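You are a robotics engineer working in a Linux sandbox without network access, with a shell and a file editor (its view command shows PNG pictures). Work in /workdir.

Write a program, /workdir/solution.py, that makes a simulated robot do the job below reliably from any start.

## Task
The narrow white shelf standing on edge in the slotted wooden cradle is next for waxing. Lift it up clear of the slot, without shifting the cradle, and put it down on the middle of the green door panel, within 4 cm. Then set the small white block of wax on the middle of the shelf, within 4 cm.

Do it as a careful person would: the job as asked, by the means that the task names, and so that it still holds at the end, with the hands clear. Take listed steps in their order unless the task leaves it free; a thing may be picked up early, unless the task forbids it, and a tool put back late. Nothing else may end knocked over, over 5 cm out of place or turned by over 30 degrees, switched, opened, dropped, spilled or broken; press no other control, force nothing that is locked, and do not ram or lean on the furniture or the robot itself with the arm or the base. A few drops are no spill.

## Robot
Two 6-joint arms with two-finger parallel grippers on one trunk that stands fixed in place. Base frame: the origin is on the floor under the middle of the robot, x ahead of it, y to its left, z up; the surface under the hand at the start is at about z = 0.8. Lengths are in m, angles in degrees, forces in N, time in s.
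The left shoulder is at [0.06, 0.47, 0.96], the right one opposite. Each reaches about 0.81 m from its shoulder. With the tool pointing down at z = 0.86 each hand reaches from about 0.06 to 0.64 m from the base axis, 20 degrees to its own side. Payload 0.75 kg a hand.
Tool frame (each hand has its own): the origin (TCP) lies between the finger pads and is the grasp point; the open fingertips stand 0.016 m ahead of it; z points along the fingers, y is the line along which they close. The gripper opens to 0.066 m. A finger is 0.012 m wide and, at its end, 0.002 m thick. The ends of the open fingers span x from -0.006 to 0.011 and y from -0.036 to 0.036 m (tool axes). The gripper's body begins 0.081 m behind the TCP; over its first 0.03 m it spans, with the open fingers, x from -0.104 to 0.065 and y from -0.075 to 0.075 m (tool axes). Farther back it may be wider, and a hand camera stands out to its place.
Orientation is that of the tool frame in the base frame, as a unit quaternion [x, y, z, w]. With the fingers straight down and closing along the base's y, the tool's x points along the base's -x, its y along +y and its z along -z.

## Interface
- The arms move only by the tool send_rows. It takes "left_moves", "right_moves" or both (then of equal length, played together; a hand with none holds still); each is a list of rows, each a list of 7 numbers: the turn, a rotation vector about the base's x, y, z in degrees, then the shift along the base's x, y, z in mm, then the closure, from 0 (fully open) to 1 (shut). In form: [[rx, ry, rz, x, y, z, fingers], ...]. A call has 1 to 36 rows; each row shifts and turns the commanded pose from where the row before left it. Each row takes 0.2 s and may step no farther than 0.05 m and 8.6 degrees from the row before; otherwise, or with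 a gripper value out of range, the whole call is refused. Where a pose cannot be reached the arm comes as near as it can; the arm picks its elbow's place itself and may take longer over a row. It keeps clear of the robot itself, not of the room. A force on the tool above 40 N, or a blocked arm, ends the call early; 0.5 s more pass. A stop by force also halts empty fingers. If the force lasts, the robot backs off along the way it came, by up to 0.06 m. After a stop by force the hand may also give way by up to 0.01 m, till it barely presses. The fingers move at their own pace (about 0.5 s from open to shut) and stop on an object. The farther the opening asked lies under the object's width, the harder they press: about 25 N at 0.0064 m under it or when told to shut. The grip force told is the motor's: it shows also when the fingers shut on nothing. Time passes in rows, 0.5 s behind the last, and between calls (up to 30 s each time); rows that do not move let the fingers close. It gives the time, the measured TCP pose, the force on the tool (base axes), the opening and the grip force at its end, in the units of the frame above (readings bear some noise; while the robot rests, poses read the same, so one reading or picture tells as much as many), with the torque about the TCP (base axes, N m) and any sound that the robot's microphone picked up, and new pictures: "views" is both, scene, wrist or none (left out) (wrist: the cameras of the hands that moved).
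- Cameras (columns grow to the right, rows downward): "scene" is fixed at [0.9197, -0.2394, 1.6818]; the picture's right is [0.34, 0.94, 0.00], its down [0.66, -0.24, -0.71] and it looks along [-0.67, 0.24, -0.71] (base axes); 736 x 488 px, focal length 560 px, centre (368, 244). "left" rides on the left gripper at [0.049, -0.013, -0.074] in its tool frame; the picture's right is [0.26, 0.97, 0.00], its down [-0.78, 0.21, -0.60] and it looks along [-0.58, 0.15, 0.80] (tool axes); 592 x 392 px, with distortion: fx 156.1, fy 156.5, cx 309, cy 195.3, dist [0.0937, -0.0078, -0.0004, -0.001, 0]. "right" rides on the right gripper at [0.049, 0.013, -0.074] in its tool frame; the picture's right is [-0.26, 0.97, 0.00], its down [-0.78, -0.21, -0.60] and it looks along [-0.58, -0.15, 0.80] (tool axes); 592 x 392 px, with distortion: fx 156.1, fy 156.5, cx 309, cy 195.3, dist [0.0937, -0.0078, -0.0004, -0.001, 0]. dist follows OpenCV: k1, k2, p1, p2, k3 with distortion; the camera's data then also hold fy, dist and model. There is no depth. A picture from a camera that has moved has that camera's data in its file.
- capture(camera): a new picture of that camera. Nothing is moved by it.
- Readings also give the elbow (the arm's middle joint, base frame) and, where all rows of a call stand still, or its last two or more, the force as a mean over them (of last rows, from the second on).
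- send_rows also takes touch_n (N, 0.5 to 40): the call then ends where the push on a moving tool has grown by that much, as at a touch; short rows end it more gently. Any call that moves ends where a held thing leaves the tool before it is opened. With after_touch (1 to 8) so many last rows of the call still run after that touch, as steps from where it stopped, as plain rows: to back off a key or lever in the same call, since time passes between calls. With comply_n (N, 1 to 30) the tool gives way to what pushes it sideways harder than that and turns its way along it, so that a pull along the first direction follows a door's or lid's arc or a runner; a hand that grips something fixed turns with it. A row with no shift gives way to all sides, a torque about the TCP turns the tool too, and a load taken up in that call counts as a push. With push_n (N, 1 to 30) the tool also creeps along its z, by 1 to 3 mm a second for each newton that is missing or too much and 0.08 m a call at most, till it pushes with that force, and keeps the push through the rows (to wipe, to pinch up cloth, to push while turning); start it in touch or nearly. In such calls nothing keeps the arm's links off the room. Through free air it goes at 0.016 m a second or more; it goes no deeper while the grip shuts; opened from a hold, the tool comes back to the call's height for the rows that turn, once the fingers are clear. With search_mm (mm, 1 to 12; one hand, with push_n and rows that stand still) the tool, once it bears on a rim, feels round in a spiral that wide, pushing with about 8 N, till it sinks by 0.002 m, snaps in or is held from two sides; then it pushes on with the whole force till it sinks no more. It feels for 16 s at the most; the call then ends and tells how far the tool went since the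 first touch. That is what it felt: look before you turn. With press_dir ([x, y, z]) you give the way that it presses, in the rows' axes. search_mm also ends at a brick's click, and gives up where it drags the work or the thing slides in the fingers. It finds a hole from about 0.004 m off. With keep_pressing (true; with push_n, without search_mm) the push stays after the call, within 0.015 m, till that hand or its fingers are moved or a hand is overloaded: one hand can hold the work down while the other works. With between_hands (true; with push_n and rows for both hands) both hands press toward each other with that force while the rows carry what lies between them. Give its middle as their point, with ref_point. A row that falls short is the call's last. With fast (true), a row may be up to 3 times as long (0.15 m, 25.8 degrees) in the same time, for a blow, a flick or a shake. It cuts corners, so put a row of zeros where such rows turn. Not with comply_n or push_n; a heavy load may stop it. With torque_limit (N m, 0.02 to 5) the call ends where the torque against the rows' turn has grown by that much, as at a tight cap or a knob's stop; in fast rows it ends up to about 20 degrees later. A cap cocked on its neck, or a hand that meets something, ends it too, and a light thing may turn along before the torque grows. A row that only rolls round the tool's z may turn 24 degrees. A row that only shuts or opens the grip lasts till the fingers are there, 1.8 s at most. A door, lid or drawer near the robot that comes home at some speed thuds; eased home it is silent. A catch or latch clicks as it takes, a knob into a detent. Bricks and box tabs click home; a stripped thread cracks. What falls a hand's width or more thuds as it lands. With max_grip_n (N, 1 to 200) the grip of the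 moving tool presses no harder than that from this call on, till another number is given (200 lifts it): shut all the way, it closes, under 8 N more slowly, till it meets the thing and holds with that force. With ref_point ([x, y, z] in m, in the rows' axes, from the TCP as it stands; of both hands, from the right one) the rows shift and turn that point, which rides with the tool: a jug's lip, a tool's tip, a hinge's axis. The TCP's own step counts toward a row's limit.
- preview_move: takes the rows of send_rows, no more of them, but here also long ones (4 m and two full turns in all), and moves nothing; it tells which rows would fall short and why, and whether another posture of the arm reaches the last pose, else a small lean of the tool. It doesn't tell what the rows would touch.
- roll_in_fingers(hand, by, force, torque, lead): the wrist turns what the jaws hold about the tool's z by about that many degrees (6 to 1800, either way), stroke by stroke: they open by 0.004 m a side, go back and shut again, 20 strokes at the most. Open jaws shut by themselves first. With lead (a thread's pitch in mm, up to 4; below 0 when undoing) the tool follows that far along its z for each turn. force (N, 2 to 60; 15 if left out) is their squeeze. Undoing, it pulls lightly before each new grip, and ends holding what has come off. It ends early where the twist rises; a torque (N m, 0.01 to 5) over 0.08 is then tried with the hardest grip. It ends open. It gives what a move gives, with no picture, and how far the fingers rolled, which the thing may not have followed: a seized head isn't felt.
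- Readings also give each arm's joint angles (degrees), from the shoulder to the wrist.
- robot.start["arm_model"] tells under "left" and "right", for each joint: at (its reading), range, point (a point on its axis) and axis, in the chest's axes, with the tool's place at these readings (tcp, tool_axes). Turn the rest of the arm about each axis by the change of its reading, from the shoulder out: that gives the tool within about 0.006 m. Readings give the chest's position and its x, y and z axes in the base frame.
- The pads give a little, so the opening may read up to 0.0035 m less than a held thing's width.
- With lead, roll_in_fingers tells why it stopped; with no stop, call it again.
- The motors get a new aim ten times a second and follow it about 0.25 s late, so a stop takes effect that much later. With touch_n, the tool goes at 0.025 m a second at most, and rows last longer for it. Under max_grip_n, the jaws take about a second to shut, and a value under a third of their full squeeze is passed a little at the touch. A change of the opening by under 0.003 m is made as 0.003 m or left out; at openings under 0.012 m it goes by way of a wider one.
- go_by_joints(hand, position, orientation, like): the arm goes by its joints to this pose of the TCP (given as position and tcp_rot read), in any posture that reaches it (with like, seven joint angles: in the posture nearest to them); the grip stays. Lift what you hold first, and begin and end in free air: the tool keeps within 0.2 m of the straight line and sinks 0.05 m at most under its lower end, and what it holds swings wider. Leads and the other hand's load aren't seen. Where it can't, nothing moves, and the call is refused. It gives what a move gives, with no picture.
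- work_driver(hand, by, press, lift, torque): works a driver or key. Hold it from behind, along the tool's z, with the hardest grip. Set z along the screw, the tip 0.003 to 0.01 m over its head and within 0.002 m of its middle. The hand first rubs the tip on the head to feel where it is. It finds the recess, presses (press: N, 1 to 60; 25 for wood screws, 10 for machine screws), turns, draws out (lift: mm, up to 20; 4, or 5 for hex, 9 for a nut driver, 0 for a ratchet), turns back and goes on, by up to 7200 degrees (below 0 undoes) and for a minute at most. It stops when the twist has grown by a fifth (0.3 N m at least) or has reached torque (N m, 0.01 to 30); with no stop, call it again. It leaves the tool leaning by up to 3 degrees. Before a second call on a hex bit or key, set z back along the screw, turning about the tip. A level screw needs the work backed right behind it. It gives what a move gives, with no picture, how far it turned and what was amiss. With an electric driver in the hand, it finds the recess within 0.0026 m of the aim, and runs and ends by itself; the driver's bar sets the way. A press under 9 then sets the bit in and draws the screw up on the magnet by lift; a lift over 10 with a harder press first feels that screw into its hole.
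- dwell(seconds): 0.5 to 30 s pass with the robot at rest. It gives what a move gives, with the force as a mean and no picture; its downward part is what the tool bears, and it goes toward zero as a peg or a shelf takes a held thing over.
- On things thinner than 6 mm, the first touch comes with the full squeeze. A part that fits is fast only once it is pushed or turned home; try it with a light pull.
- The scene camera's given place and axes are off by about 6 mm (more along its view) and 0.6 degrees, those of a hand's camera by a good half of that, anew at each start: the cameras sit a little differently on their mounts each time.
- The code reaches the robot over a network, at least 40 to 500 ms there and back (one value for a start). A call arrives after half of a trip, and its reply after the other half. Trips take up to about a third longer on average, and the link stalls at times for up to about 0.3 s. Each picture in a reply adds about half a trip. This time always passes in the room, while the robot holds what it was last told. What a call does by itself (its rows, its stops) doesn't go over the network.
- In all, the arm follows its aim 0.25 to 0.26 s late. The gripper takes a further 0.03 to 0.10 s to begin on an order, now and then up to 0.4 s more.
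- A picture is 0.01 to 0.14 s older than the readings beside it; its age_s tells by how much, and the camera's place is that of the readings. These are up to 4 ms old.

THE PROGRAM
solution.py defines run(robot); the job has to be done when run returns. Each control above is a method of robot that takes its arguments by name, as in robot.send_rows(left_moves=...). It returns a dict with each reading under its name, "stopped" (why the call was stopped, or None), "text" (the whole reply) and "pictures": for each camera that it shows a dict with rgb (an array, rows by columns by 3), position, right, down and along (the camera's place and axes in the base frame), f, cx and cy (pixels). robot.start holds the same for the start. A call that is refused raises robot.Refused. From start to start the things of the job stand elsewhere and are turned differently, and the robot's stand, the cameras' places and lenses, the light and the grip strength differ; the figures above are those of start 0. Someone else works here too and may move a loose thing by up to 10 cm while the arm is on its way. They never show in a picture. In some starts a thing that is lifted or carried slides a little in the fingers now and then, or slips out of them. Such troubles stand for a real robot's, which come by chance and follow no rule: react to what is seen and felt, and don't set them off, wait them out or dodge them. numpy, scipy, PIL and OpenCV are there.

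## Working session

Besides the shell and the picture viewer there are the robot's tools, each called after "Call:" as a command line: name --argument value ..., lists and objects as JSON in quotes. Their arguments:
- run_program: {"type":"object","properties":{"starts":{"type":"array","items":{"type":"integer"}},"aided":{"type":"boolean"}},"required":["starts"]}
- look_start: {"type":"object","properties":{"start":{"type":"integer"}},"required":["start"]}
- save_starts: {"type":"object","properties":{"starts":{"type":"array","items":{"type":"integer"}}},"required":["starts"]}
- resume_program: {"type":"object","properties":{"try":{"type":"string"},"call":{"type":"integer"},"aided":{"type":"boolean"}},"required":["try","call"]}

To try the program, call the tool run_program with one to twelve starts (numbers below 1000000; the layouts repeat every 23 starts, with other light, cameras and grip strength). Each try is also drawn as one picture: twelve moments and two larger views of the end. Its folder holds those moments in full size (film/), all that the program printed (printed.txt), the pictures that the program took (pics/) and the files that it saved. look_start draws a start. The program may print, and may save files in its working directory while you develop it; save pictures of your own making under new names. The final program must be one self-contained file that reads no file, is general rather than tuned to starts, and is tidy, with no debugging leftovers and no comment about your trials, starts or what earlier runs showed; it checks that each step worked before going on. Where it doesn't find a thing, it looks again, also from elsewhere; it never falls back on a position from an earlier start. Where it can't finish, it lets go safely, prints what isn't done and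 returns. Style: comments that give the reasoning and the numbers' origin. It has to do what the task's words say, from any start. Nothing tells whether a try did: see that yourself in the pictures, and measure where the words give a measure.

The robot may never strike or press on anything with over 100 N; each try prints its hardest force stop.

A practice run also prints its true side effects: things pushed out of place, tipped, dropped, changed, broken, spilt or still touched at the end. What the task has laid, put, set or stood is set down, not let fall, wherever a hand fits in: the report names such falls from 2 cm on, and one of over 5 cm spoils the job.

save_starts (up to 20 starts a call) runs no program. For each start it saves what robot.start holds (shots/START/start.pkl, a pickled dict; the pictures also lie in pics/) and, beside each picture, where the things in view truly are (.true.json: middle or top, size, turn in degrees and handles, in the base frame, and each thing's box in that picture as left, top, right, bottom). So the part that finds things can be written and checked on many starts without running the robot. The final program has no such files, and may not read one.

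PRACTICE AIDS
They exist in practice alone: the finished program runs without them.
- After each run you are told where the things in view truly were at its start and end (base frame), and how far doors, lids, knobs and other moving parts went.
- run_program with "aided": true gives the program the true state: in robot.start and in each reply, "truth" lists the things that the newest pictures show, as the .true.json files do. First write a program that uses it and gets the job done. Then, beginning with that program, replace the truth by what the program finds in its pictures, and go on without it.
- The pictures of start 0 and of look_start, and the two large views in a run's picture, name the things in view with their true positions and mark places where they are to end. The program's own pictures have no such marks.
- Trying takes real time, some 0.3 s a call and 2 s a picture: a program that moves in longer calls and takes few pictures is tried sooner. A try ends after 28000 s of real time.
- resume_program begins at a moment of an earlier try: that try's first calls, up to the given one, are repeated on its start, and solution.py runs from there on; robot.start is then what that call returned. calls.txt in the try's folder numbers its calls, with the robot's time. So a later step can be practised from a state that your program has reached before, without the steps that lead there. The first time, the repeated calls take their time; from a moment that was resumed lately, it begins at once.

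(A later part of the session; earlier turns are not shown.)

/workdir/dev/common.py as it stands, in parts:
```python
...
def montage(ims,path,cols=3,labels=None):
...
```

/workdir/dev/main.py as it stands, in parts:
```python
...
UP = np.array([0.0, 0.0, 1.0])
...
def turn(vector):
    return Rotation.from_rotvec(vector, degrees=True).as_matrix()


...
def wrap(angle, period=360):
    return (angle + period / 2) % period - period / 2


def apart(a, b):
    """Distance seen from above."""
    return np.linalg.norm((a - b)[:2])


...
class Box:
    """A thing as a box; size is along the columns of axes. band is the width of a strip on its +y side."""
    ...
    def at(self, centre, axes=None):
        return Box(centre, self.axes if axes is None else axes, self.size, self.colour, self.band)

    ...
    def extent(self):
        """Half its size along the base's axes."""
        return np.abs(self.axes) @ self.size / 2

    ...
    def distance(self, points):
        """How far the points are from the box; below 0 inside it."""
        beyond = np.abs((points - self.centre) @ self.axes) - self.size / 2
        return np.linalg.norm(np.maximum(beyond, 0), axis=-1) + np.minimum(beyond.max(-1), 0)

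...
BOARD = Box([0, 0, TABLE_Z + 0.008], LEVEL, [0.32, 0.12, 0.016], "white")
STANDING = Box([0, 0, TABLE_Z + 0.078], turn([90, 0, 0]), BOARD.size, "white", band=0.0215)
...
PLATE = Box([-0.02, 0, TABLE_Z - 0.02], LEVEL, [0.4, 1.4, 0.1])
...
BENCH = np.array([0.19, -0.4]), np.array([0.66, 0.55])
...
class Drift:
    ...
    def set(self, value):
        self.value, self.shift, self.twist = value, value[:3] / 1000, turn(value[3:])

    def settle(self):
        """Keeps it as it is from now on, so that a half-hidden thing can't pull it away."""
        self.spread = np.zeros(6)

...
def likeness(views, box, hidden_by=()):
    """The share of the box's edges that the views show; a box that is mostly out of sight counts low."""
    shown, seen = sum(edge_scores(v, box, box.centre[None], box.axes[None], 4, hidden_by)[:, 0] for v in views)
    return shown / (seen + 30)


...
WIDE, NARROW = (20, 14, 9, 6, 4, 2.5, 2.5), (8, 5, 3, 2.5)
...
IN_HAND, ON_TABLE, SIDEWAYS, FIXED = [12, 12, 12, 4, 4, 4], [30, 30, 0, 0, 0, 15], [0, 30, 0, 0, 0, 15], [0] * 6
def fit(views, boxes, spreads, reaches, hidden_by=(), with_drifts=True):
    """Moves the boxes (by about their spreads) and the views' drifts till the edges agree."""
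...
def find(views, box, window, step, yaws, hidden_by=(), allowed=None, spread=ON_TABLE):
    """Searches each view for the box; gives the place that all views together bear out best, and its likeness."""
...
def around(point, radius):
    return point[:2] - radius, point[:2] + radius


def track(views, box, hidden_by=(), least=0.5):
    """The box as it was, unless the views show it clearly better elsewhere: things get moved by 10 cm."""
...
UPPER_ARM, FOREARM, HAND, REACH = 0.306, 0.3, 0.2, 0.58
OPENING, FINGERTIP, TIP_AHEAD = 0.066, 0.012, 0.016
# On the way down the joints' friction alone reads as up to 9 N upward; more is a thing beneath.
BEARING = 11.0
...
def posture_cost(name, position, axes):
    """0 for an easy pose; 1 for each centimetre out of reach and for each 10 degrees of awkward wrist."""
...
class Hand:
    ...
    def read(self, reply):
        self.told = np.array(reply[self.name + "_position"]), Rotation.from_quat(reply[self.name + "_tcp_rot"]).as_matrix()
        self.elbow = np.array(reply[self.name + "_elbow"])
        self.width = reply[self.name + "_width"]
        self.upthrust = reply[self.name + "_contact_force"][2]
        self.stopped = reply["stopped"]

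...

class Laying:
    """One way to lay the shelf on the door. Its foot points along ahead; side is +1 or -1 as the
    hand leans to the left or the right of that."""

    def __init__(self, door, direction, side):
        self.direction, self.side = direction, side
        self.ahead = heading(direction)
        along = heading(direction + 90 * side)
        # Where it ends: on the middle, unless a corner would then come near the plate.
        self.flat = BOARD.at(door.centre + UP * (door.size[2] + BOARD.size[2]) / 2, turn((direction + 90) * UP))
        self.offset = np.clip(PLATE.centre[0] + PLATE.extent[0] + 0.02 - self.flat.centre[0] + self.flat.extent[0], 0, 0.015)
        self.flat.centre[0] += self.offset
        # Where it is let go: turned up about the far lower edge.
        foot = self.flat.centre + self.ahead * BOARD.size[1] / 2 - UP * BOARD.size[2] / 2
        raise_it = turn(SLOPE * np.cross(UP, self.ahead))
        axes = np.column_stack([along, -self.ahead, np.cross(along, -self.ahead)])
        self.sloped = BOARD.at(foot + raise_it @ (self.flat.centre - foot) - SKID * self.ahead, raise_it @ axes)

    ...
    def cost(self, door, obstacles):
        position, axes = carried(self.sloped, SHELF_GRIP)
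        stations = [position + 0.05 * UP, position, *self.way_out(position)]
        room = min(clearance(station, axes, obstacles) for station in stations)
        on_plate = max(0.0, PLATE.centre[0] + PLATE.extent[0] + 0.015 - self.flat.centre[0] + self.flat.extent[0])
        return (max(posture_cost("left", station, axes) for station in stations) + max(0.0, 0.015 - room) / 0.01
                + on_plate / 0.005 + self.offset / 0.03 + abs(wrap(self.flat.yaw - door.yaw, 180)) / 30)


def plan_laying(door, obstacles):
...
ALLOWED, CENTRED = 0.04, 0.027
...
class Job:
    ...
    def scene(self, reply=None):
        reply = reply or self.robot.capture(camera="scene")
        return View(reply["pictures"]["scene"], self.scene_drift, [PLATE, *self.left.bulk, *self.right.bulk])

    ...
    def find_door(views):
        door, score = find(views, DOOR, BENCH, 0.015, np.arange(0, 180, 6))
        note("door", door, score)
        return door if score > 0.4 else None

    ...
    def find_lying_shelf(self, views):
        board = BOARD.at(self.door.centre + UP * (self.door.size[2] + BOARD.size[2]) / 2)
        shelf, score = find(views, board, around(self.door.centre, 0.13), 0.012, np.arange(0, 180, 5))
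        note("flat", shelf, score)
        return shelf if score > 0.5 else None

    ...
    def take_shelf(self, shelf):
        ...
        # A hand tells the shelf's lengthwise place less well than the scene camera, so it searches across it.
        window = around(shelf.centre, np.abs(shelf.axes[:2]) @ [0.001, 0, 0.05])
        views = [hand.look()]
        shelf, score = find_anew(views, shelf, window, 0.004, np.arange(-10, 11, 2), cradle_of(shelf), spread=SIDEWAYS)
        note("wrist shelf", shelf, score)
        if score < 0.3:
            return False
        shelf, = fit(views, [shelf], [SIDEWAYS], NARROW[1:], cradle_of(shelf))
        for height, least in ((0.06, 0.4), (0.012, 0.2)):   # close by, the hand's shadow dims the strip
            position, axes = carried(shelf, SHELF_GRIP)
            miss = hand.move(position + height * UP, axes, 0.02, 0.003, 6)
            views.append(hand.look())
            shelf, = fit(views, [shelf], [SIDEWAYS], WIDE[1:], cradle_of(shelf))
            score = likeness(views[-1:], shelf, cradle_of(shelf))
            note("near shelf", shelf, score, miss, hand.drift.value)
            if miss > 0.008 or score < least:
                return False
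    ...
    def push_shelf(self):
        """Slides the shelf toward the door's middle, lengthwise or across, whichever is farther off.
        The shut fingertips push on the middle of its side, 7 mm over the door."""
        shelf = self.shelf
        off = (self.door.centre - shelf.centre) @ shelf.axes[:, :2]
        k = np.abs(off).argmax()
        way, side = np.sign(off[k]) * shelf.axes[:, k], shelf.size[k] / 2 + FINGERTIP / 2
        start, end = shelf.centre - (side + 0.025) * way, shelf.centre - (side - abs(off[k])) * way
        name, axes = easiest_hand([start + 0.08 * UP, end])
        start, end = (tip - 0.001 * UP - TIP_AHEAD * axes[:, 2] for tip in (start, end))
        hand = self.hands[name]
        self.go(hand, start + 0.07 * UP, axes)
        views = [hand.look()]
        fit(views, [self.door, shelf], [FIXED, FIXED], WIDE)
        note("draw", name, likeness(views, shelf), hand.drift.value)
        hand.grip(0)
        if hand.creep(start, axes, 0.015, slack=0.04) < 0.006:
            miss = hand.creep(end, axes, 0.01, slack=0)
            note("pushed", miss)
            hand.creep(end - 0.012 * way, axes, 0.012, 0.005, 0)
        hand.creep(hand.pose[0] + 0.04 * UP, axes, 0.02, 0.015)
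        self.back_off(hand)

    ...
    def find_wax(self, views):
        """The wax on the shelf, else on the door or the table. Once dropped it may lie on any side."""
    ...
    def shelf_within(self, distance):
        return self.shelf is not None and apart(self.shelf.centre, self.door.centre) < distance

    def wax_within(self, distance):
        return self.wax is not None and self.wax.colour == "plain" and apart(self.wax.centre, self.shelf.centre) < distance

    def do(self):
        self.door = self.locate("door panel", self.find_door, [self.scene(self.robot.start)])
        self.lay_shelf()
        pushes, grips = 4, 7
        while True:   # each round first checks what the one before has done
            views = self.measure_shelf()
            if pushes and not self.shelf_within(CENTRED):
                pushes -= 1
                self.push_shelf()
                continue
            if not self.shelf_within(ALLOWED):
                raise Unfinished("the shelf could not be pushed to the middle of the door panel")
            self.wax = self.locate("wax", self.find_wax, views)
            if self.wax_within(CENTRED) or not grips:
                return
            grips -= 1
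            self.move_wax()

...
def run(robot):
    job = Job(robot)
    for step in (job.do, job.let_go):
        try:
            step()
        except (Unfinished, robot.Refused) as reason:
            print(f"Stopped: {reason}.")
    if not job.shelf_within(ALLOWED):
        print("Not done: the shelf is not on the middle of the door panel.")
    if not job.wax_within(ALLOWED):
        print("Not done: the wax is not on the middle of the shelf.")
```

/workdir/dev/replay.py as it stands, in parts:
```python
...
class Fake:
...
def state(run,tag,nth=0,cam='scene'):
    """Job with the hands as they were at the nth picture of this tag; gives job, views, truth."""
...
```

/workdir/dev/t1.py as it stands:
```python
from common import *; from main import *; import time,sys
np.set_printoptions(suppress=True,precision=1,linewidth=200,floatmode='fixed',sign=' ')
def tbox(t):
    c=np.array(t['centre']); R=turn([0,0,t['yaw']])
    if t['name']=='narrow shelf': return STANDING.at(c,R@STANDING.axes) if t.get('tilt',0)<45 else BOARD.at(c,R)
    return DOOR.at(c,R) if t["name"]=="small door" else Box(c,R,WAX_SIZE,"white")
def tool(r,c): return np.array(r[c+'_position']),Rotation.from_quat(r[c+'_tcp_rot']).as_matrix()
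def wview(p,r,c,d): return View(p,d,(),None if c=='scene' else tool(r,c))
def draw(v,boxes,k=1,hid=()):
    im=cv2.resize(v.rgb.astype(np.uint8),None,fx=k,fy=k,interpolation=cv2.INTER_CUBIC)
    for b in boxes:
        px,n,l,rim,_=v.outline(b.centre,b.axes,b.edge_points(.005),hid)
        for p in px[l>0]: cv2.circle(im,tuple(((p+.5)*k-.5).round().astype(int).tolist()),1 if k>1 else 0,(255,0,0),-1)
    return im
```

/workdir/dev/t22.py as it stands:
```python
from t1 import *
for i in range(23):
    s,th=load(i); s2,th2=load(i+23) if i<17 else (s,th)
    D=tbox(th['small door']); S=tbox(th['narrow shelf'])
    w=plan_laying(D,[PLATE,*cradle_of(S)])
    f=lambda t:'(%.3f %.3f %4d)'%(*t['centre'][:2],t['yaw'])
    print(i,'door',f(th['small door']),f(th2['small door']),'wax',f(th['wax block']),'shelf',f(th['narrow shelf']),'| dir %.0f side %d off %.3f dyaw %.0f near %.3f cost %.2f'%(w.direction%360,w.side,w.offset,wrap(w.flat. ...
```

View /tmp/a.png

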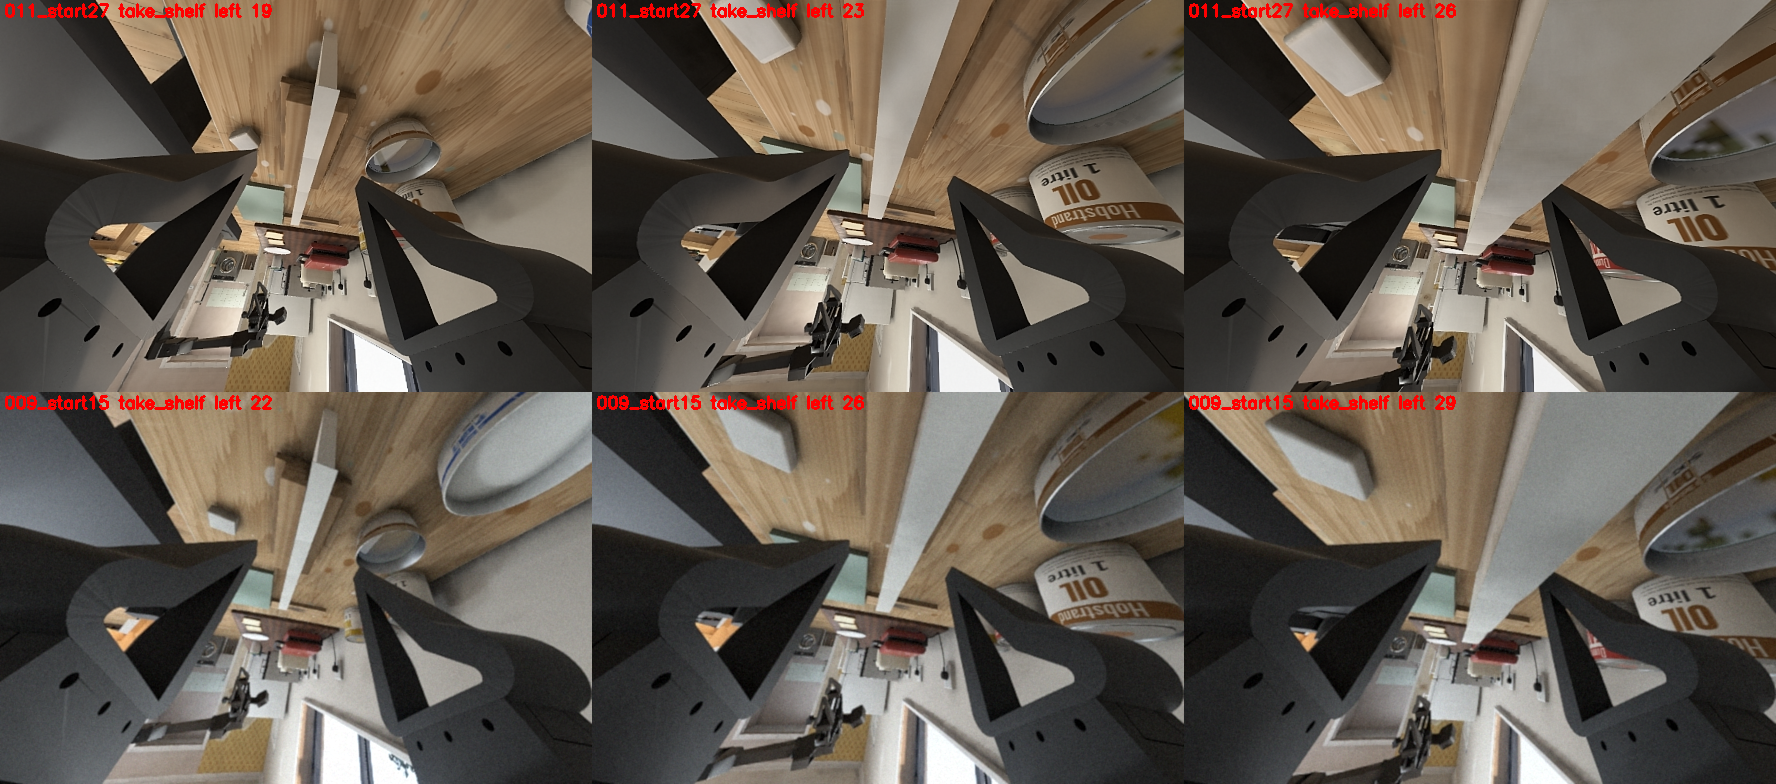

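```bash
cd /workdir/dev; cp main.py main_v3.py; python3 - <<'E'
s=open('main.py').read()
def rep(a,b):
    global s
    assert s.count(a)==1,(s.count(a),a)
    s=s.replace(a,b)
rep("[PLATE, *self.left.bulk, *self.right.bulk])","self.left.bulk + self.right.bulk)")
rep('''class Laying:
''','''def gap_to_plate(box):
    return box.centre[0] - box.extent[0] - PLATE.centre[0] - PLATE.extent[0]


def place_on(door, yaw):
    """Where the shelf is to lie: on the door's middle, or up to 18 mm beyond if a corner would come near the plate."""
    shelf = BOARD.at(door.centre + UP * (door.size[2] + BOARD.size[2]) / 2, turn(yaw * UP))
    shelf.centre[0] += np.clip(0.03 - gap_to_plate(shelf), 0, 0.018)
    return shelf


class Laying:
''')
rep('''        # Where it ends: on the middle, unless a corner would then come near the plate.
        self.flat = BOARD.at(door.centre + UP * (door.size[2] + BOARD.size[2]) / 2, turn((direction + 90) * UP))
        self.offset = np.clip(PLATE.centre[0] + PLATE.extent[0] + 0.02 - self.flat.centre[0] + self.flat.extent[0], 0, 0.015)
        self.flat.centre[0] += self.offset
''','''        self.flat = place_on(door, direction + 90)
''')
rep('''        on_plate = max(0.0, PLATE.centre[0] + PLATE.extent[0] + 0.015 - self.flat.centre[0] + self.flat.extent[0])
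        return (max(posture_cost("left", station, axes) for station in stations) + max(0.0, 0.015 - room) / 0.01
                + on_plate / 0.005 + self.offset / 0.03 + abs(wrap(self.flat.yaw - door.yaw, 180)) / 30)
''','''        return (max(posture_cost("left", station, axes) for station in stations) + max(0.0, 0.015 - room) / 0.01
                + max(0.0, 0.018 - gap_to_plate(self.flat)) / 0.005 + apart(self.flat.centre, door.centre) / 0.03
                + abs(wrap(self.flat.yaw - door.yaw, 180)) / 30)
''')
rep("((0.06, 0.4), (0.012, 0.2)):   # close by, the hand's shadow dims the strip","((0.06, 0.4), (0.012, 0.12)):   # close by, the strip's edges are dim and blurred")
rep('''        board = BOARD.at(self.door.centre + UP * (self.door.size[2] + BOARD.size[2]) / 2)
        shelf, score = find(views, board, around(self.door.centre, 0.13), 0.012, np.arange(0, 180, 5))
''','''        fit(views, [self.door], [FIXED], WIDE)   # a view from a new place learns its drift
        shelf, score = find(views, place_on(self.door, 0), around(self.door.centre, 0.13), 0.012, np.arange(0, 180, 5))
''')
rep('''        """Slides the shelf toward the door's middle, lengthwise or across, whichever is farther off.
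        The shut fingertips push on the middle of its side, 7 mm over the door."""
        shelf = self.shelf
        off = (self.door.centre - shelf.centre) @ shelf.axes[:, :2]
        k = np.abs(off).argmax()
        way, side = np.sign(off[k]) * shelf.axes[:, k], shelf.size[k] / 2 + FINGERTIP / 2
        start, end = shelf.centre - (side + 0.025) * way, shelf.centre - (side - abs(off[k])) * way
''','''        """Slides the shelf toward its place, lengthwise or across, whichever is farther off. The shut
        fingertips push 7 mm over the door, on the middle of its side or as near to that as the wax allows."""
        shelf = self.shelf
        off = (place_on(self.door, shelf.yaw).centre - shelf.centre) @ shelf.axes[:, :2]
        k = np.abs(off).argmax()
        way = np.sign(off[k]) * shelf.axes[:, k]
        starts = [shelf.centre - (shelf.size[k] / 2 + FINGERTIP / 2 + 0.02) * way + aside * shelf.axes[:, 1 - k]
                  for aside in (0, 0.015, -0.015, 0.03, -0.03)]
        start = max(starts, key=lambda point: min(self.wax.distance(point), 0.018)) if self.wax else starts[0]
        end = start + (0.02 + abs(off[k])) * way
''')
rep('''            if pushes and not self.shelf_within(CENTRED):
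                pushes -= 1
                self.push_shelf()
''','''            if pushes and not self.shelf_placed():
                pushes -= 1
                self.wax = self.find_wax(views)
                self.push_shelf()
''')
rep('''    def wax_within(self''','''    def shelf_placed(self):
        return self.shelf_within(CENTRED) or apart(self.shelf.centre, place_on(self.door, self.shelf.yaw).centre) < 0.014

    def wax_within(self''')
rep('''        print("Not done: the shelf is not on the middle of the door panel.")''','''        print("Not done: laying the shelf on the middle of the door panel.")''')
rep('''        print("Not done: the wax is not on the middle of the shelf.")''','''        print("Not done: setting the wax on the middle of the shelf.")''')
rep('''OPENING, FINGERTIP, TIP_AHEAD = 0.066, 0.012, 0.016
''','''# From the gripper's data: its widest opening, a finger's width, and how far the tips stand ahead of the TCP.
OPENING, FINGERTIP, TIP_AHEAD = 0.066, 0.012, 0.016
''')
open('main.py','w').write(s)
E
sed -i 's/w.offset/apart(w.flat.centre,D.centre)/' t22.py; python3 t22.py | cut -d'|' -f2
cat > t23.py <<'E'
from replay import *
import glob,os
from multiprocessing import Pool
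def job(run):
    J,V,th=state(run,'watch',0)
    if J is None or len(V)<2: return run+' -'
    r=Fake(run); J0=Job(r); J0.scene_drift=J.scene_drift; v0=J0.scene(r.start); door=J0.find_door([v0]); T=tbox(th['small door'])
    o=f'{run:12} first {(door.centre-T.centre)[:2]*1000} {likeness([v0],door):.2f}'
    d2=J.find_door(V[:1]); o+=f' again {(d2.centre-T.centre)[:2]*1000} {likeness(V[:1],d2):.2f}' if d2 else ' again None'
    door=track(V[:1],door)
    d,=fit(V[1:],[door],[ON_TABLE],WIDE)
    J.scene_drift.set(np.r_[(d.centre-door.centre)*1000,0,0,0]); d,=fit(V,[d],[ON_TABLE],NARROW[2:]*2)
    S=tbox(th['narrow shelf']); J.scene_drift.settle(); s,sc=find(V[:1],STANDING,BENCH,.01,np.arange(0,180,4))
    return o+f' | door {(d.centre-T.centre)[:2]*1000} {likeness(V[:1],d):.2f} {likeness(V[1:],d):.2f} shelf {(s.centre-S.centre)[:2]*1000} {sc:.2f}'
if __name__=='__main__':
    runs=[os.path.basename(r) for r in sorted(glob.glob('/workdir/runs/00[89]*')+glob.glob('/workdir/runs/01[01]*'))]
    with Pool(2) as P: print('\n'.join(P.map(job,runs)))
E
python3 t23.py
```

```text
 dir 0 side 1 off 0.000 dyaw 0 near 0.285 cost 0.05 ['slice of bread', 'sandwich press plate', 'sandwich press', 'pot of worktop oil', 'side plate', 'paint pot']
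 dir 0 side 1 off 0.000 dyaw 0 near 0.335 cost 0.06 
 dir 350 side 1 off 0.000 dyaw -10 near 0.258 cost 0.33 
 dir 260 side -1 off 0.018 dyaw -5 near 0.197 cost 1.38 
 dir 0 side 1 off 0.000 dyaw 0 near 0.283 cost 0.14 
 dir 345 side 1 off 0.000 dyaw -15 near 0.246 cost 0.50 
 dir 5 side 1 off 0.000 dyaw -0 near 0.242 cost 0.66 
 dir 0 side 1 off 0.000 dyaw 0 near 0.285 cost 0.05 
 dir 0 side 1 off 0.000 dyaw 0 near 0.335 cost 0.00 
 dir 259 side -1 off 0.018 dyaw -10 near 0.201 cost 1.01 
 dir 0 side 1 off 0.000 dyaw 0 near 0.285 cost 0.05 
 dir 0 side 1 off 0.000 dyaw 0 near 0.285 cost 0.05 
 dir 265 side -1 off 0.000 dyaw 0 near 0.259 cost 0.45 
 dir 340 side 1 off 0.018 dyaw -20 near 0.202 cost 1.55 
 dir 340 side 1 off 0.016 dyaw -20 near 0.210 cost 1.32 
 dir 0 side 1 off 0.000 dyaw 0 near 0.285 cost 0.05 
 dir 0 side 1 off 0.000 dyaw 0 near 0.335 cost 0.00 
 dir 0 side 1 off 0.000 dyaw 0 near 0.285 cost 0.05 
 dir 0 side 1 off 0.000 dyaw 0 near 0.285 cost 0.05 
 dir 345 side 1 off 0.000 dyaw -15 near 0.246 cost 0.58 
 dir 358 side 1 off 0.000 dyaw 0 near 0.260 cost 0.28 
 dir 2 side 1 off 0.000 dyaw 0 near 0.231 cost 0.81 
 dir 1 side 1 off 0.000 dyaw -0 near 0.261 cost 0.28 
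008_start21  first [-5.1 -1.9] 0.88 again [-5.1 -1.8] 0.89 | door [ 0.7  4.2] 0.89 0.90 shelf [ 1.2  4.7] 0.48
008_start3   first [13.1 -4.6] 0.93 again [13.0 -4.6] 0.94 | door [  9.3  13.1] 0.93 0.58 shelf [  9.3  12.2] 0.45
009_start0   first [-7.3 -2.8] 0.93 again [-7.6 -2.8] 0.93 | door [ 6.5  2.3] 0.91 0.90 shelf [ 7.6  1.7] 0.52
009_start10  first [  0.0  19.8] 0.81 again [  0.1  19.2] 0.90 | door [ 4.1  2.4] 0.88 0.93 shelf [ 4.6  2.1] 0.57
009_start12  first [ 6.3 -1.1] 0.89 again [ 6.3 -1.1] 0.88 | door [  8.6  18.5] 0.92 0.63 shelf [  9.8  18.1] 0.56
009_start14  first [-0.2  4.9] 0.68 again [-1.6  5.9] 0.88 | door [ 2.9 -0.8] 0.91 0.92 shelf [ 4.7 -0.8] 0.63
009_start15  first [-7.8 -9.7] 0.86 again [-7.7 -9.7] 0.87 | door [ 2.0 -4.3] 0.88 0.92 shelf [ 1.0 -3.2] 0.46
009_start18  first [  3.9  10.3] 0.84 again [  3.9  10.2] 0.85 | door [-2.7  5.0] 0.91 0.85 shelf [-6.3  6.0] 0.45
009_start22  first [  0.6  11.0] 0.93 again [  0.5  11.0] 0.94 | door [ 5.7  4.9] 0.94 0.90 shelf [ 6.0  4.0] 0.48
009_start4   first [ 15.1  19.6] 0.83 again [ 15.0  19.6] 0.83 | door [ 2.2  1.6] 0.83 0.93 shelf [ 1.0  1.8] 0.49
009_start5   first [ 7.6 -8.8] 0.82 again [ 7.4 -9.1] 0.90 | door [ 1.5  2.5] 0.93 0.93 shelf [ 3.9  1.3] 0.55
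009_start6   first [-4.9 15.7] 0.70 again [-5.0 15.6] 0.70 | door [-1.9  3.5] 0.74 0.92 shelf [-0.9  4.2] 0.50
009_start7   first [-1.6 -7.2] 0.87 again [-1.6 -7.3] 0.86 | door [ 0.2  0.5] 0.87 0.91 shelf [ 1.8 -0.7] 0.57
009_start9   first [ 7.3 -8.8] 0.94 again [ 7.3 -8.7] 0.94 | door [ 7.0  2.5] 0.94 0.89 shelf [ 6.7  2.9] 0.50
010_start1   first [ -4.5 -19.0] 0.83 again [ -4.5 -18.7] 0.85 | door [ 1.6 -6.5] 0.93 0.93 shelf [ 1.7  1.6] 0.82
010_start11  first [-4.3 -5.6] 0.84 again [-4.1 -5.6] 0.85 | door [-7.7 -4.2] 0.85 0.92 shelf [-9.0 -3.7] 0.41
010_start16  first [  4.0  10.2] 0.93 again [  4.2  10.5] 0.93 | door [ 3.7 -1.4] 0.95 0.92 shelf [ 2.9 -0.8] 0.72
010_start17  first [ 11.4  11.7] 0.89 again [ 11.3  11.7] 0.89 | door [ 9.6  4.7] 0.89 0.88 shelf [ 13.8   2.8] 0.56
010_start19  first [  1.5  15.9] 0.88 again [  1.4  15.9] 0.87 | door [-0.7 -0.1] 0.89 0.89 shelf [ 0.2 -0.7] 0.48
010_start2   first [ 3.2 -9.7] 0.71 again [ 3.0 -7.3] 0.77 | door [ 1.2 -6.8] 0.74 0.93 shelf [-2.0  4.5] 0.49
010_start20  first [ 9.9 -9.3] 0.89 again [  9.8 -10.6] 0.89 | door [-0.3 -1.4] 0.91 0.91 shelf [-1.2 -0.9] 0.49
010_start23  first [-6.5 20.3] 0.80 again [-6.6 13.2] 0.78 | door [ 2.6  2.7] 0.79 0.91 shelf [ 3.3  4.2] 0.83
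010_start24  first [-4.2  0.9] 0.94 again [-4.6  1.7] 0.87 | door [ 0.7 -5.0] 0.88 0.93 shelf [ 0.3 -6.0] 0.72
010_start25  first [ 6.3  2.4] 0.96 again [ 6.5  2.5] 0.94 | door [ 4.0  1.3] 0.94 0.93 shelf [ 2.9  2.3] 0.57
010_start6   first [-4.9 15.7] 0.70 again [-5.0 15.6] 0.70 | door [-2.8  3.5] 0.74 0.92 shelf [-1.5  4.1] 0.50
010_start8   first [ 12.8  11.1] 0.83 again [ 12.7  11.1] 0.83 | door [ 5.8  1.0] 0.85 0.91 shelf [ 7.0  0.9] 0.47
011_start1   first [ -4.5 -19.0] 0.83 again [ -4.4 -18.5] 0.85 | door [ 0.7 -6.3] 0.93 0.93 shelf [ 1.0  1.4] 0.82
011_start17  first [ 11.4  11.7] 0.89 again [ 11.3  11.7] 0.89 | door [ 9.5  4.7] 0.89 0.88 shelf [ 13.8   2.8] 0.56
011_start20  first [ 9.9 -9.3] 0.89 again [  9.8 -10.6] 0.89 | door [-0.2 -1.4] 0.91 0.91 shelf [-1.0 -0.8] 0.49
011_start26  first [ 14.2   2.8] 0.61 again [ 14.2   2.8] 0.62 | door [  7.0  12.0] 0.64 0.67 shelf [  1.8  12.6] 0.48
011_start27  first [-9.4 -7.8] 0.85 again [-9.4 -7.8] 0.85 | door [-3.3  1.4] 0.85 0.91 shelf [-1.0 -0.0] 0.45
011_start28  first [ 5.3 -5.5] 0.93 again [ 5.2 -5.6] 0.93 | door [ 2.6 -3.1] 0.96 0.93 shelf [ 1.1 -3.2] 0.49
011_start29  first [ 18.9 -11.3] 0.91 again [ 18.9 -11.7] 0.93 | door [ 4.2  0.4] 0.95 0.92 shelf [ 1.7  1.8] 0.90
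011_start30  first [-7.6 12.8] 0.94 again [-7.2 14.7] 0.93 | door [-3.2  4.8] 0.92 0.90 shelf [-3.9  4.2] 0.86
011_start31  first [-6.4  9.4] 0.76 again [-6.2  9.6] 0.76 | door [-0.4  0.9] 0.85 0.91 shelf [-2.7  1.4] 0.56
011_start32  first [ 2.1 -0.3] 0.88 again [ 2.3 -0.3] 0.87 | door [-4.1 -3.3] 0.90 0.75 shelf [-1.8 -4.5] 0.52
011_start33  first [ 8.1  1.6] 0.86 again [ 8.2  0.8] 0.86 | door [ 4.8  1.7] 0.87 0.93 shelf [ 4.6  1.8] 0.57
011_start9   first [ 7.4 -8.8] 0.94 again [ 7.4 -8.7] 0.94 | door [ 7.2  2.6] 0.94 0.88 shelf [ 6.9  3.0] 0.50
```

```bash
cd /workdir/dev; cat > t24.py <<'E'
from replay import *
ims=[]
for run in sys.argv[1:]:
    J,V,th=state(run,'watch',0)
    r=Fake(run); J0=Job(r); J0.scene_drift=J.scene_drift; v0=J0.scene(r.start); door=J0.find_door([v0]); T=tbox(th['small door'])
    d,=fit(V[1:],[door],[ON_TABLE],WIDE); print((d.centre-T.centre)*1000,V[1].drift.value,likeness(V[1:],d))
    ims.append(draw(V[1],[d],3)[:750,500:1300]); ims.append(cv2.resize((V[1].maps['green']*255).astype(np.uint8),None,fx=3,fy=3)[:750,500:1300])
montage(ims,'/tmp/a.png',2)
E
python3 t24.py 008_start3 009_start12
```

```text
[-0.5 13.7  0.0] [ 0.2 -0.3 -5.4  1.2 -2.4 -0.7] 0.578412812454709
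[  9.6  23.2   0.0] [-0.1 -0.4 -3.0  3.1 -0.7  0.4] 0.6235593159911615
```

View /tmp/a.png

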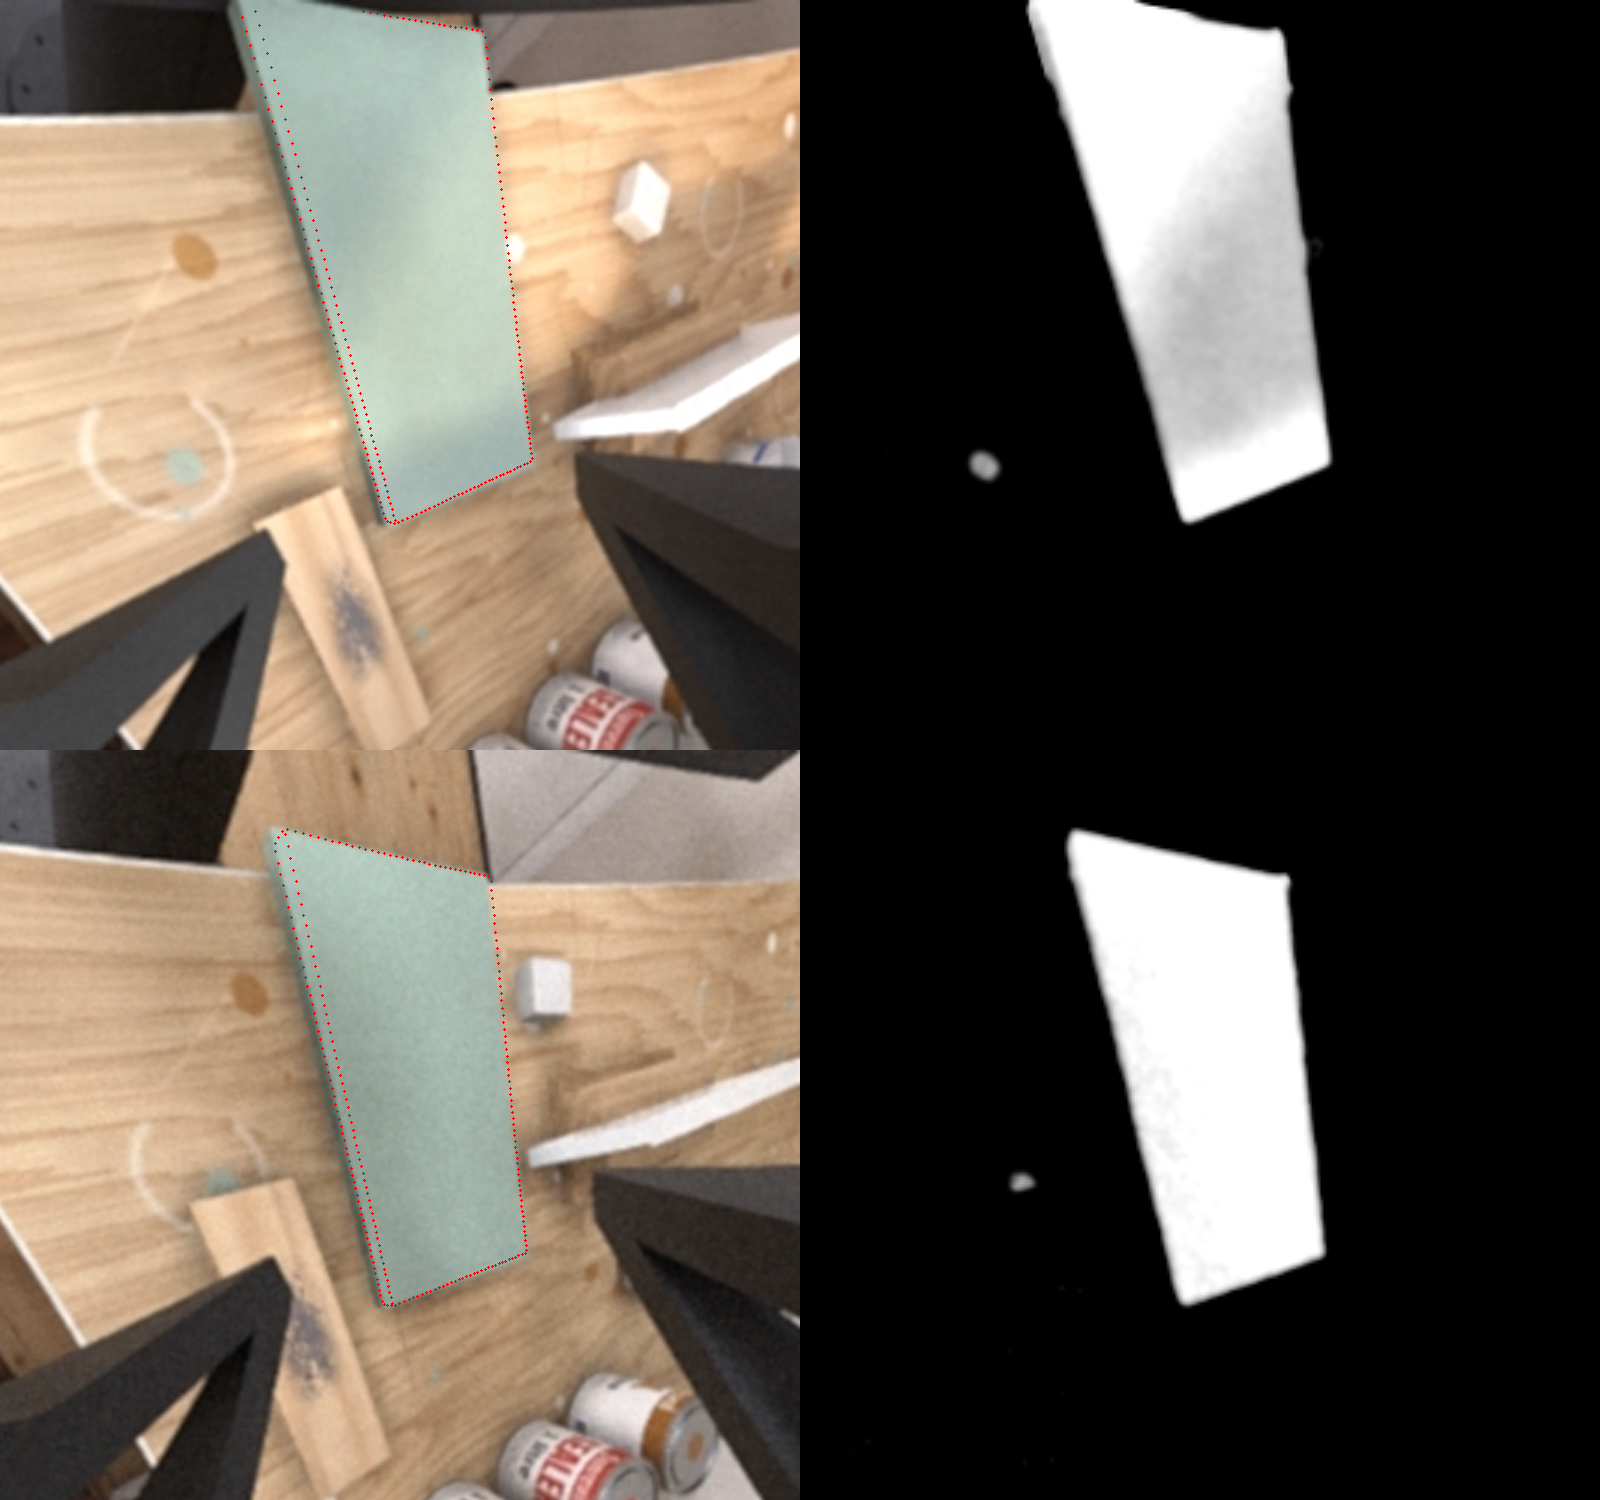

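```bash
cd /workdir/dev; cat > t25.py <<'E'
from replay import *
import glob,os,main
from multiprocessing import Pool
ep=Box.edge_points; me=main.match_edges
def epA(s,sp):
    r=list(ep(s,sp)); 
    if sp==0.005 and s.colour=='green': r[6]=r[4][:,2]<=0
    return r
def job(run):
    o=f'{run:12}'
    J,V,th=state(run,'watch',0)
    r=Fake(run); J0=Job(r); J0.scene_drift=J.scene_drift; v0=J0.scene(r.start); door0=track(V[:1],J0.find_door([v0])); T=tbox(th['small door']); res=[]
    for mode in 'OATU':
        for v in V: v.drift.set(np.zeros(6))
        Box.edge_points=epA if mode=='A' else ep
        door=door0
        if mode in 'TU':
            top=Box(door.centre+.0079*UP,door.axes,door.size*[1,1,.01],'green')
            t,=fit(V[1:],[top],[ON_TABLE],WIDE[:5] if mode=='T' else WIDE); d,=fit(V[1:],[door.at(t.centre-.0079*UP,t.axes)],[ON_TABLE],WIDE[5:])
        else: d,=fit(V[1:],[door],[ON_TABLE],WIDE)
        J.scene_drift.set(np.r_[(d.centre-door.centre)*1000,0,0,0]); d,=fit(V,[d],[ON_TABLE],NARROW[2:]*2)
        Box.edge_points=ep
        o+=f' |{mode} {(d.centre-T.centre)[:2]*1000} {likeness(V[:1],d):.2f} {likeness(V[1:],d):.2f}'; res.append([apart(d.centre,T.centre)*1000,likeness(V[:1],d),likeness(V[1:],d)])
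    return o,res
if __name__=='__main__':
    runs=[os.path.basename(r) for r in sorted(glob.glob('/workdir/runs/00[89]*')+glob.glob('/workdir/runs/01[01]*'))]
    with Pool(2) as P: R=P.map(job,runs)
    print('\n'.join(r[0] for r in R)); print((np.mean([r[1] for r in R],0)*[1,100,100]))
E
python3 t25.py
```

```text
008_start21  |O [ 0.7  4.2] 0.89 0.90 |A [ 0.7  4.3] 0.89 0.90 |T [ 0.7  4.2] 0.89 0.90 |U [ 0.7  4.2] 0.89 0.90
008_start3   |O [  9.3  13.1] 0.93 0.58 |A [ 5.4 -3.5] 0.93 0.77 |T [ 5.3 -3.6] 0.93 0.77 |U [ 5.3 -3.6] 0.93 0.77
009_start0   |O [ 6.5  2.3] 0.91 0.90 |A [ 8.8  9.3] 0.91 0.82 |T [ 6.7  2.3] 0.91 0.90 |U [ 6.7  2.3] 0.91 0.90
009_start10  |O [ 4.1  2.4] 0.88 0.93 |A [ 4.1  2.4] 0.88 0.93 |T [ 4.1  2.4] 0.88 0.93 |U [ 4.1  2.4] 0.88 0.93
009_start12  |O [  8.6  18.5] 0.92 0.63 |A [-0.7  3.2] 0.92 0.85 |T [-0.8  3.1] 0.92 0.85 |U [-0.9  3.2] 0.92 0.85
009_start14  |O [ 2.9 -0.8] 0.91 0.92 |A [ 2.9 -0.8] 0.91 0.92 |T [ 2.8 -0.8] 0.91 0.92 |U [ 2.8 -0.8] 0.91 0.92
009_start15  |O [ 2.0 -4.3] 0.88 0.92 |A [ 2.0 -4.3] 0.88 0.92 |T [ 2.0 -4.3] 0.88 0.92 |U [ 2.0 -4.3] 0.88 0.92
009_start18  |O [-2.7  5.0] 0.91 0.85 |A [-5.0 -1.1] 0.91 0.91 |T [-5.1 -1.1] 0.91 0.91 |U [-5.2 -1.2] 0.91 0.91
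009_start22  |O [ 5.7  4.9] 0.94 0.90 |A [ 5.6  4.8] 0.94 0.90 |T [ 5.7  4.8] 0.94 0.90 |U [ 5.6  4.8] 0.94 0.90
009_start4   |O [ 2.2  1.6] 0.83 0.93 |A [ 2.2  1.6] 0.83 0.93 |T [ 2.1  1.5] 0.83 0.93 |U [ 2.1  1.6] 0.83 0.93
009_start5   |O [ 1.5  2.5] 0.93 0.93 |A [ 1.4  2.5] 0.93 0.93 |T [ 1.4  2.5] 0.94 0.93 |U [ 1.4  2.5] 0.94 0.93
009_start6   |O [-1.9  3.5] 0.74 0.92 |A [-2.5  3.6] 0.74 0.92 |T [-1.9  3.6] 0.74 0.92 |U [-1.9  3.5] 0.74 0.92
009_start7   |O [ 0.2  0.5] 0.87 0.91 |A [ 0.1  0.5] 0.87 0.91 |T [ 0.3  0.5] 0.87 0.91 |U [ 0.3  0.5] 0.87 0.91
009_start9   |O [ 7.0  2.5] 0.94 0.89 |A [ 7.0  2.5] 0.94 0.89 |T [ 6.9  2.5] 0.94 0.89 |U [ 6.9  2.5] 0.94 0.89
010_start1   |O [ 1.6 -6.5] 0.93 0.93 |A [ 1.5 -6.6] 0.93 0.93 |T [ 1.9 -1.7] 0.84 0.93 |U [ 2.1 -1.4] 0.84 0.93
010_start11  |O [-7.7 -4.2] 0.85 0.92 |A [-7.7 -4.2] 0.85 0.92 |T [-7.8 -4.3] 0.85 0.92 |U [-7.7 -4.3] 0.85 0.92
010_start16  |O [ 3.7 -1.4] 0.95 0.92 |A [ 3.7 -1.5] 0.95 0.92 |T [ 3.7 -1.5] 0.95 0.92 |U [ 3.7 -1.4] 0.95 0.92
010_start17  |O [ 9.6  4.7] 0.89 0.88 |A [ 9.5  4.6] 0.89 0.88 |T [ 9.4  4.6] 0.89 0.88 |U [ 9.5  4.7] 0.89 0.88
010_start19  |O [-0.7 -0.1] 0.89 0.89 |A [-0.8 -0.1] 0.89 0.89 |T [-0.9 -0.1] 0.89 0.89 |U [-0.8 -0.1] 0.89 0.89
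010_start2   |O [ 1.2 -6.8] 0.74 0.93 |A [ 1.3 -6.8] 0.74 0.93 |T [ 1.1 -6.8] 0.74 0.93 |U [ 1.2 -6.8] 0.74 0.93
010_start20  |O [-0.3 -1.4] 0.91 0.91 |A [-0.3 -1.3] 0.91 0.91 |T [-0.5 -1.4] 0.91 0.91 |U [-0.4 -1.4] 0.91 0.91
010_start23  |O [ 2.6  2.7] 0.79 0.91 |A [ 2.7  2.7] 0.79 0.91 |T [ 2.7  2.7] 0.79 0.91 |U [ 2.7  2.6] 0.79 0.91
010_start24  |O [ 0.7 -5.0] 0.88 0.93 |A [ 0.8 -5.0] 0.88 0.93 |T [ 0.9 -5.0] 0.88 0.93 |U [ 0.9 -5.0] 0.88 0.93
010_start25  |O [ 4.0  1.3] 0.94 0.93 |A [ 4.1  1.4] 0.94 0.93 |T [ 4.1  1.3] 0.94 0.93 |U [ 3.9  1.2] 0.94 0.93
010_start6   |O [-2.8  3.5] 0.74 0.92 |A [-2.7  3.5] 0.74 0.92 |T [-2.5  3.5] 0.74 0.92 |U [-2.4  3.6] 0.74 0.92
010_start8   |O [ 5.8  1.0] 0.85 0.91 |A [ 7.2  7.8] 0.85 0.75 |T [ 5.7  1.0] 0.85 0.90 |U [ 5.7  1.0] 0.85 0.90
011_start1   |O [ 0.7 -6.3] 0.93 0.93 |A [ 0.7 -6.5] 0.93 0.93 |T [ 0.8 -6.8] 0.93 0.93 |U [ 0.9 -6.8] 0.92 0.93
011_start17  |O [ 9.5  4.7] 0.89 0.88 |A [ 9.5  4.6] 0.89 0.88 |T [ 9.4  4.6] 0.89 0.88 |U [ 9.5  4.6] 0.89 0.88
011_start20  |O [-0.2 -1.4] 0.91 0.91 |A [-0.1 -1.3] 0.91 0.91 |T [-0.2 -1.4] 0.91 0.91 |U [-0.1 -1.3] 0.91 0.91
011_start26  |O [  7.0  12.0] 0.64 0.67 |A [ 1.6 -3.1] 0.62 0.82 |T [ 2.1 -3.1] 0.62 0.82 |U [ 2.5 -3.1] 0.63 0.82
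011_start27  |O [-3.3  1.4] 0.85 0.91 |A [-3.3  1.4] 0.85 0.91 |T [-3.2  1.4] 0.85 0.91 |U [-3.3  1.4] 0.85 0.91
011_start28  |O [ 2.6 -3.1] 0.96 0.93 |A [ 2.6 -3.1] 0.96 0.93 |T [ 2.5 -3.0] 0.96 0.93 |U [ 2.6 -3.1] 0.96 0.93
011_start29  |O [ 4.2  0.4] 0.95 0.92 |A [ 4.1  0.5] 0.95 0.92 |T [ 4.2  0.5] 0.95 0.92 |U [ 4.2  0.4] 0.95 0.92
011_start30  |O [-3.2  4.8] 0.92 0.90 |A [-3.1  4.9] 0.92 0.90 |T [-2.8  4.9] 0.92 0.90 |U [-2.9  4.9] 0.92 0.90
011_start31  |O [-0.4  0.9] 0.85 0.91 |A [-0.4  0.9] 0.85 0.91 |T [-0.4  0.9] 0.85 0.91 |U [-0.5  0.9] 0.85 0.91
011_start32  |O [-4.1 -3.3] 0.90 0.75 |A [-4.0 -3.3] 0.90 0.75 |T [-4.1 -3.3] 0.90 0.75 |U [-4.1 -3.3] 0.90 0.75
011_start33  |O [ 4.8  1.7] 0.87 0.93 |A [ 4.8  1.6] 0.87 0.93 |T [ 4.9  1.6] 0.87 0.93 |U [ 4.9  1.7] 0.87 0.93
011_start9   |O [ 7.2  2.6] 0.94 0.88 |A [ 7.2  2.6] 0.94 0.88 |T [ 7.2  2.5] 0.94 0.88 |U [ 7.2  2.5] 0.94 0.88
[[  5.8  88.0  88.5]
 [  5.1  87.9  89.5]
 [  4.8  87.7  90.1]
 [  4.8  87.7  90.1]]
```

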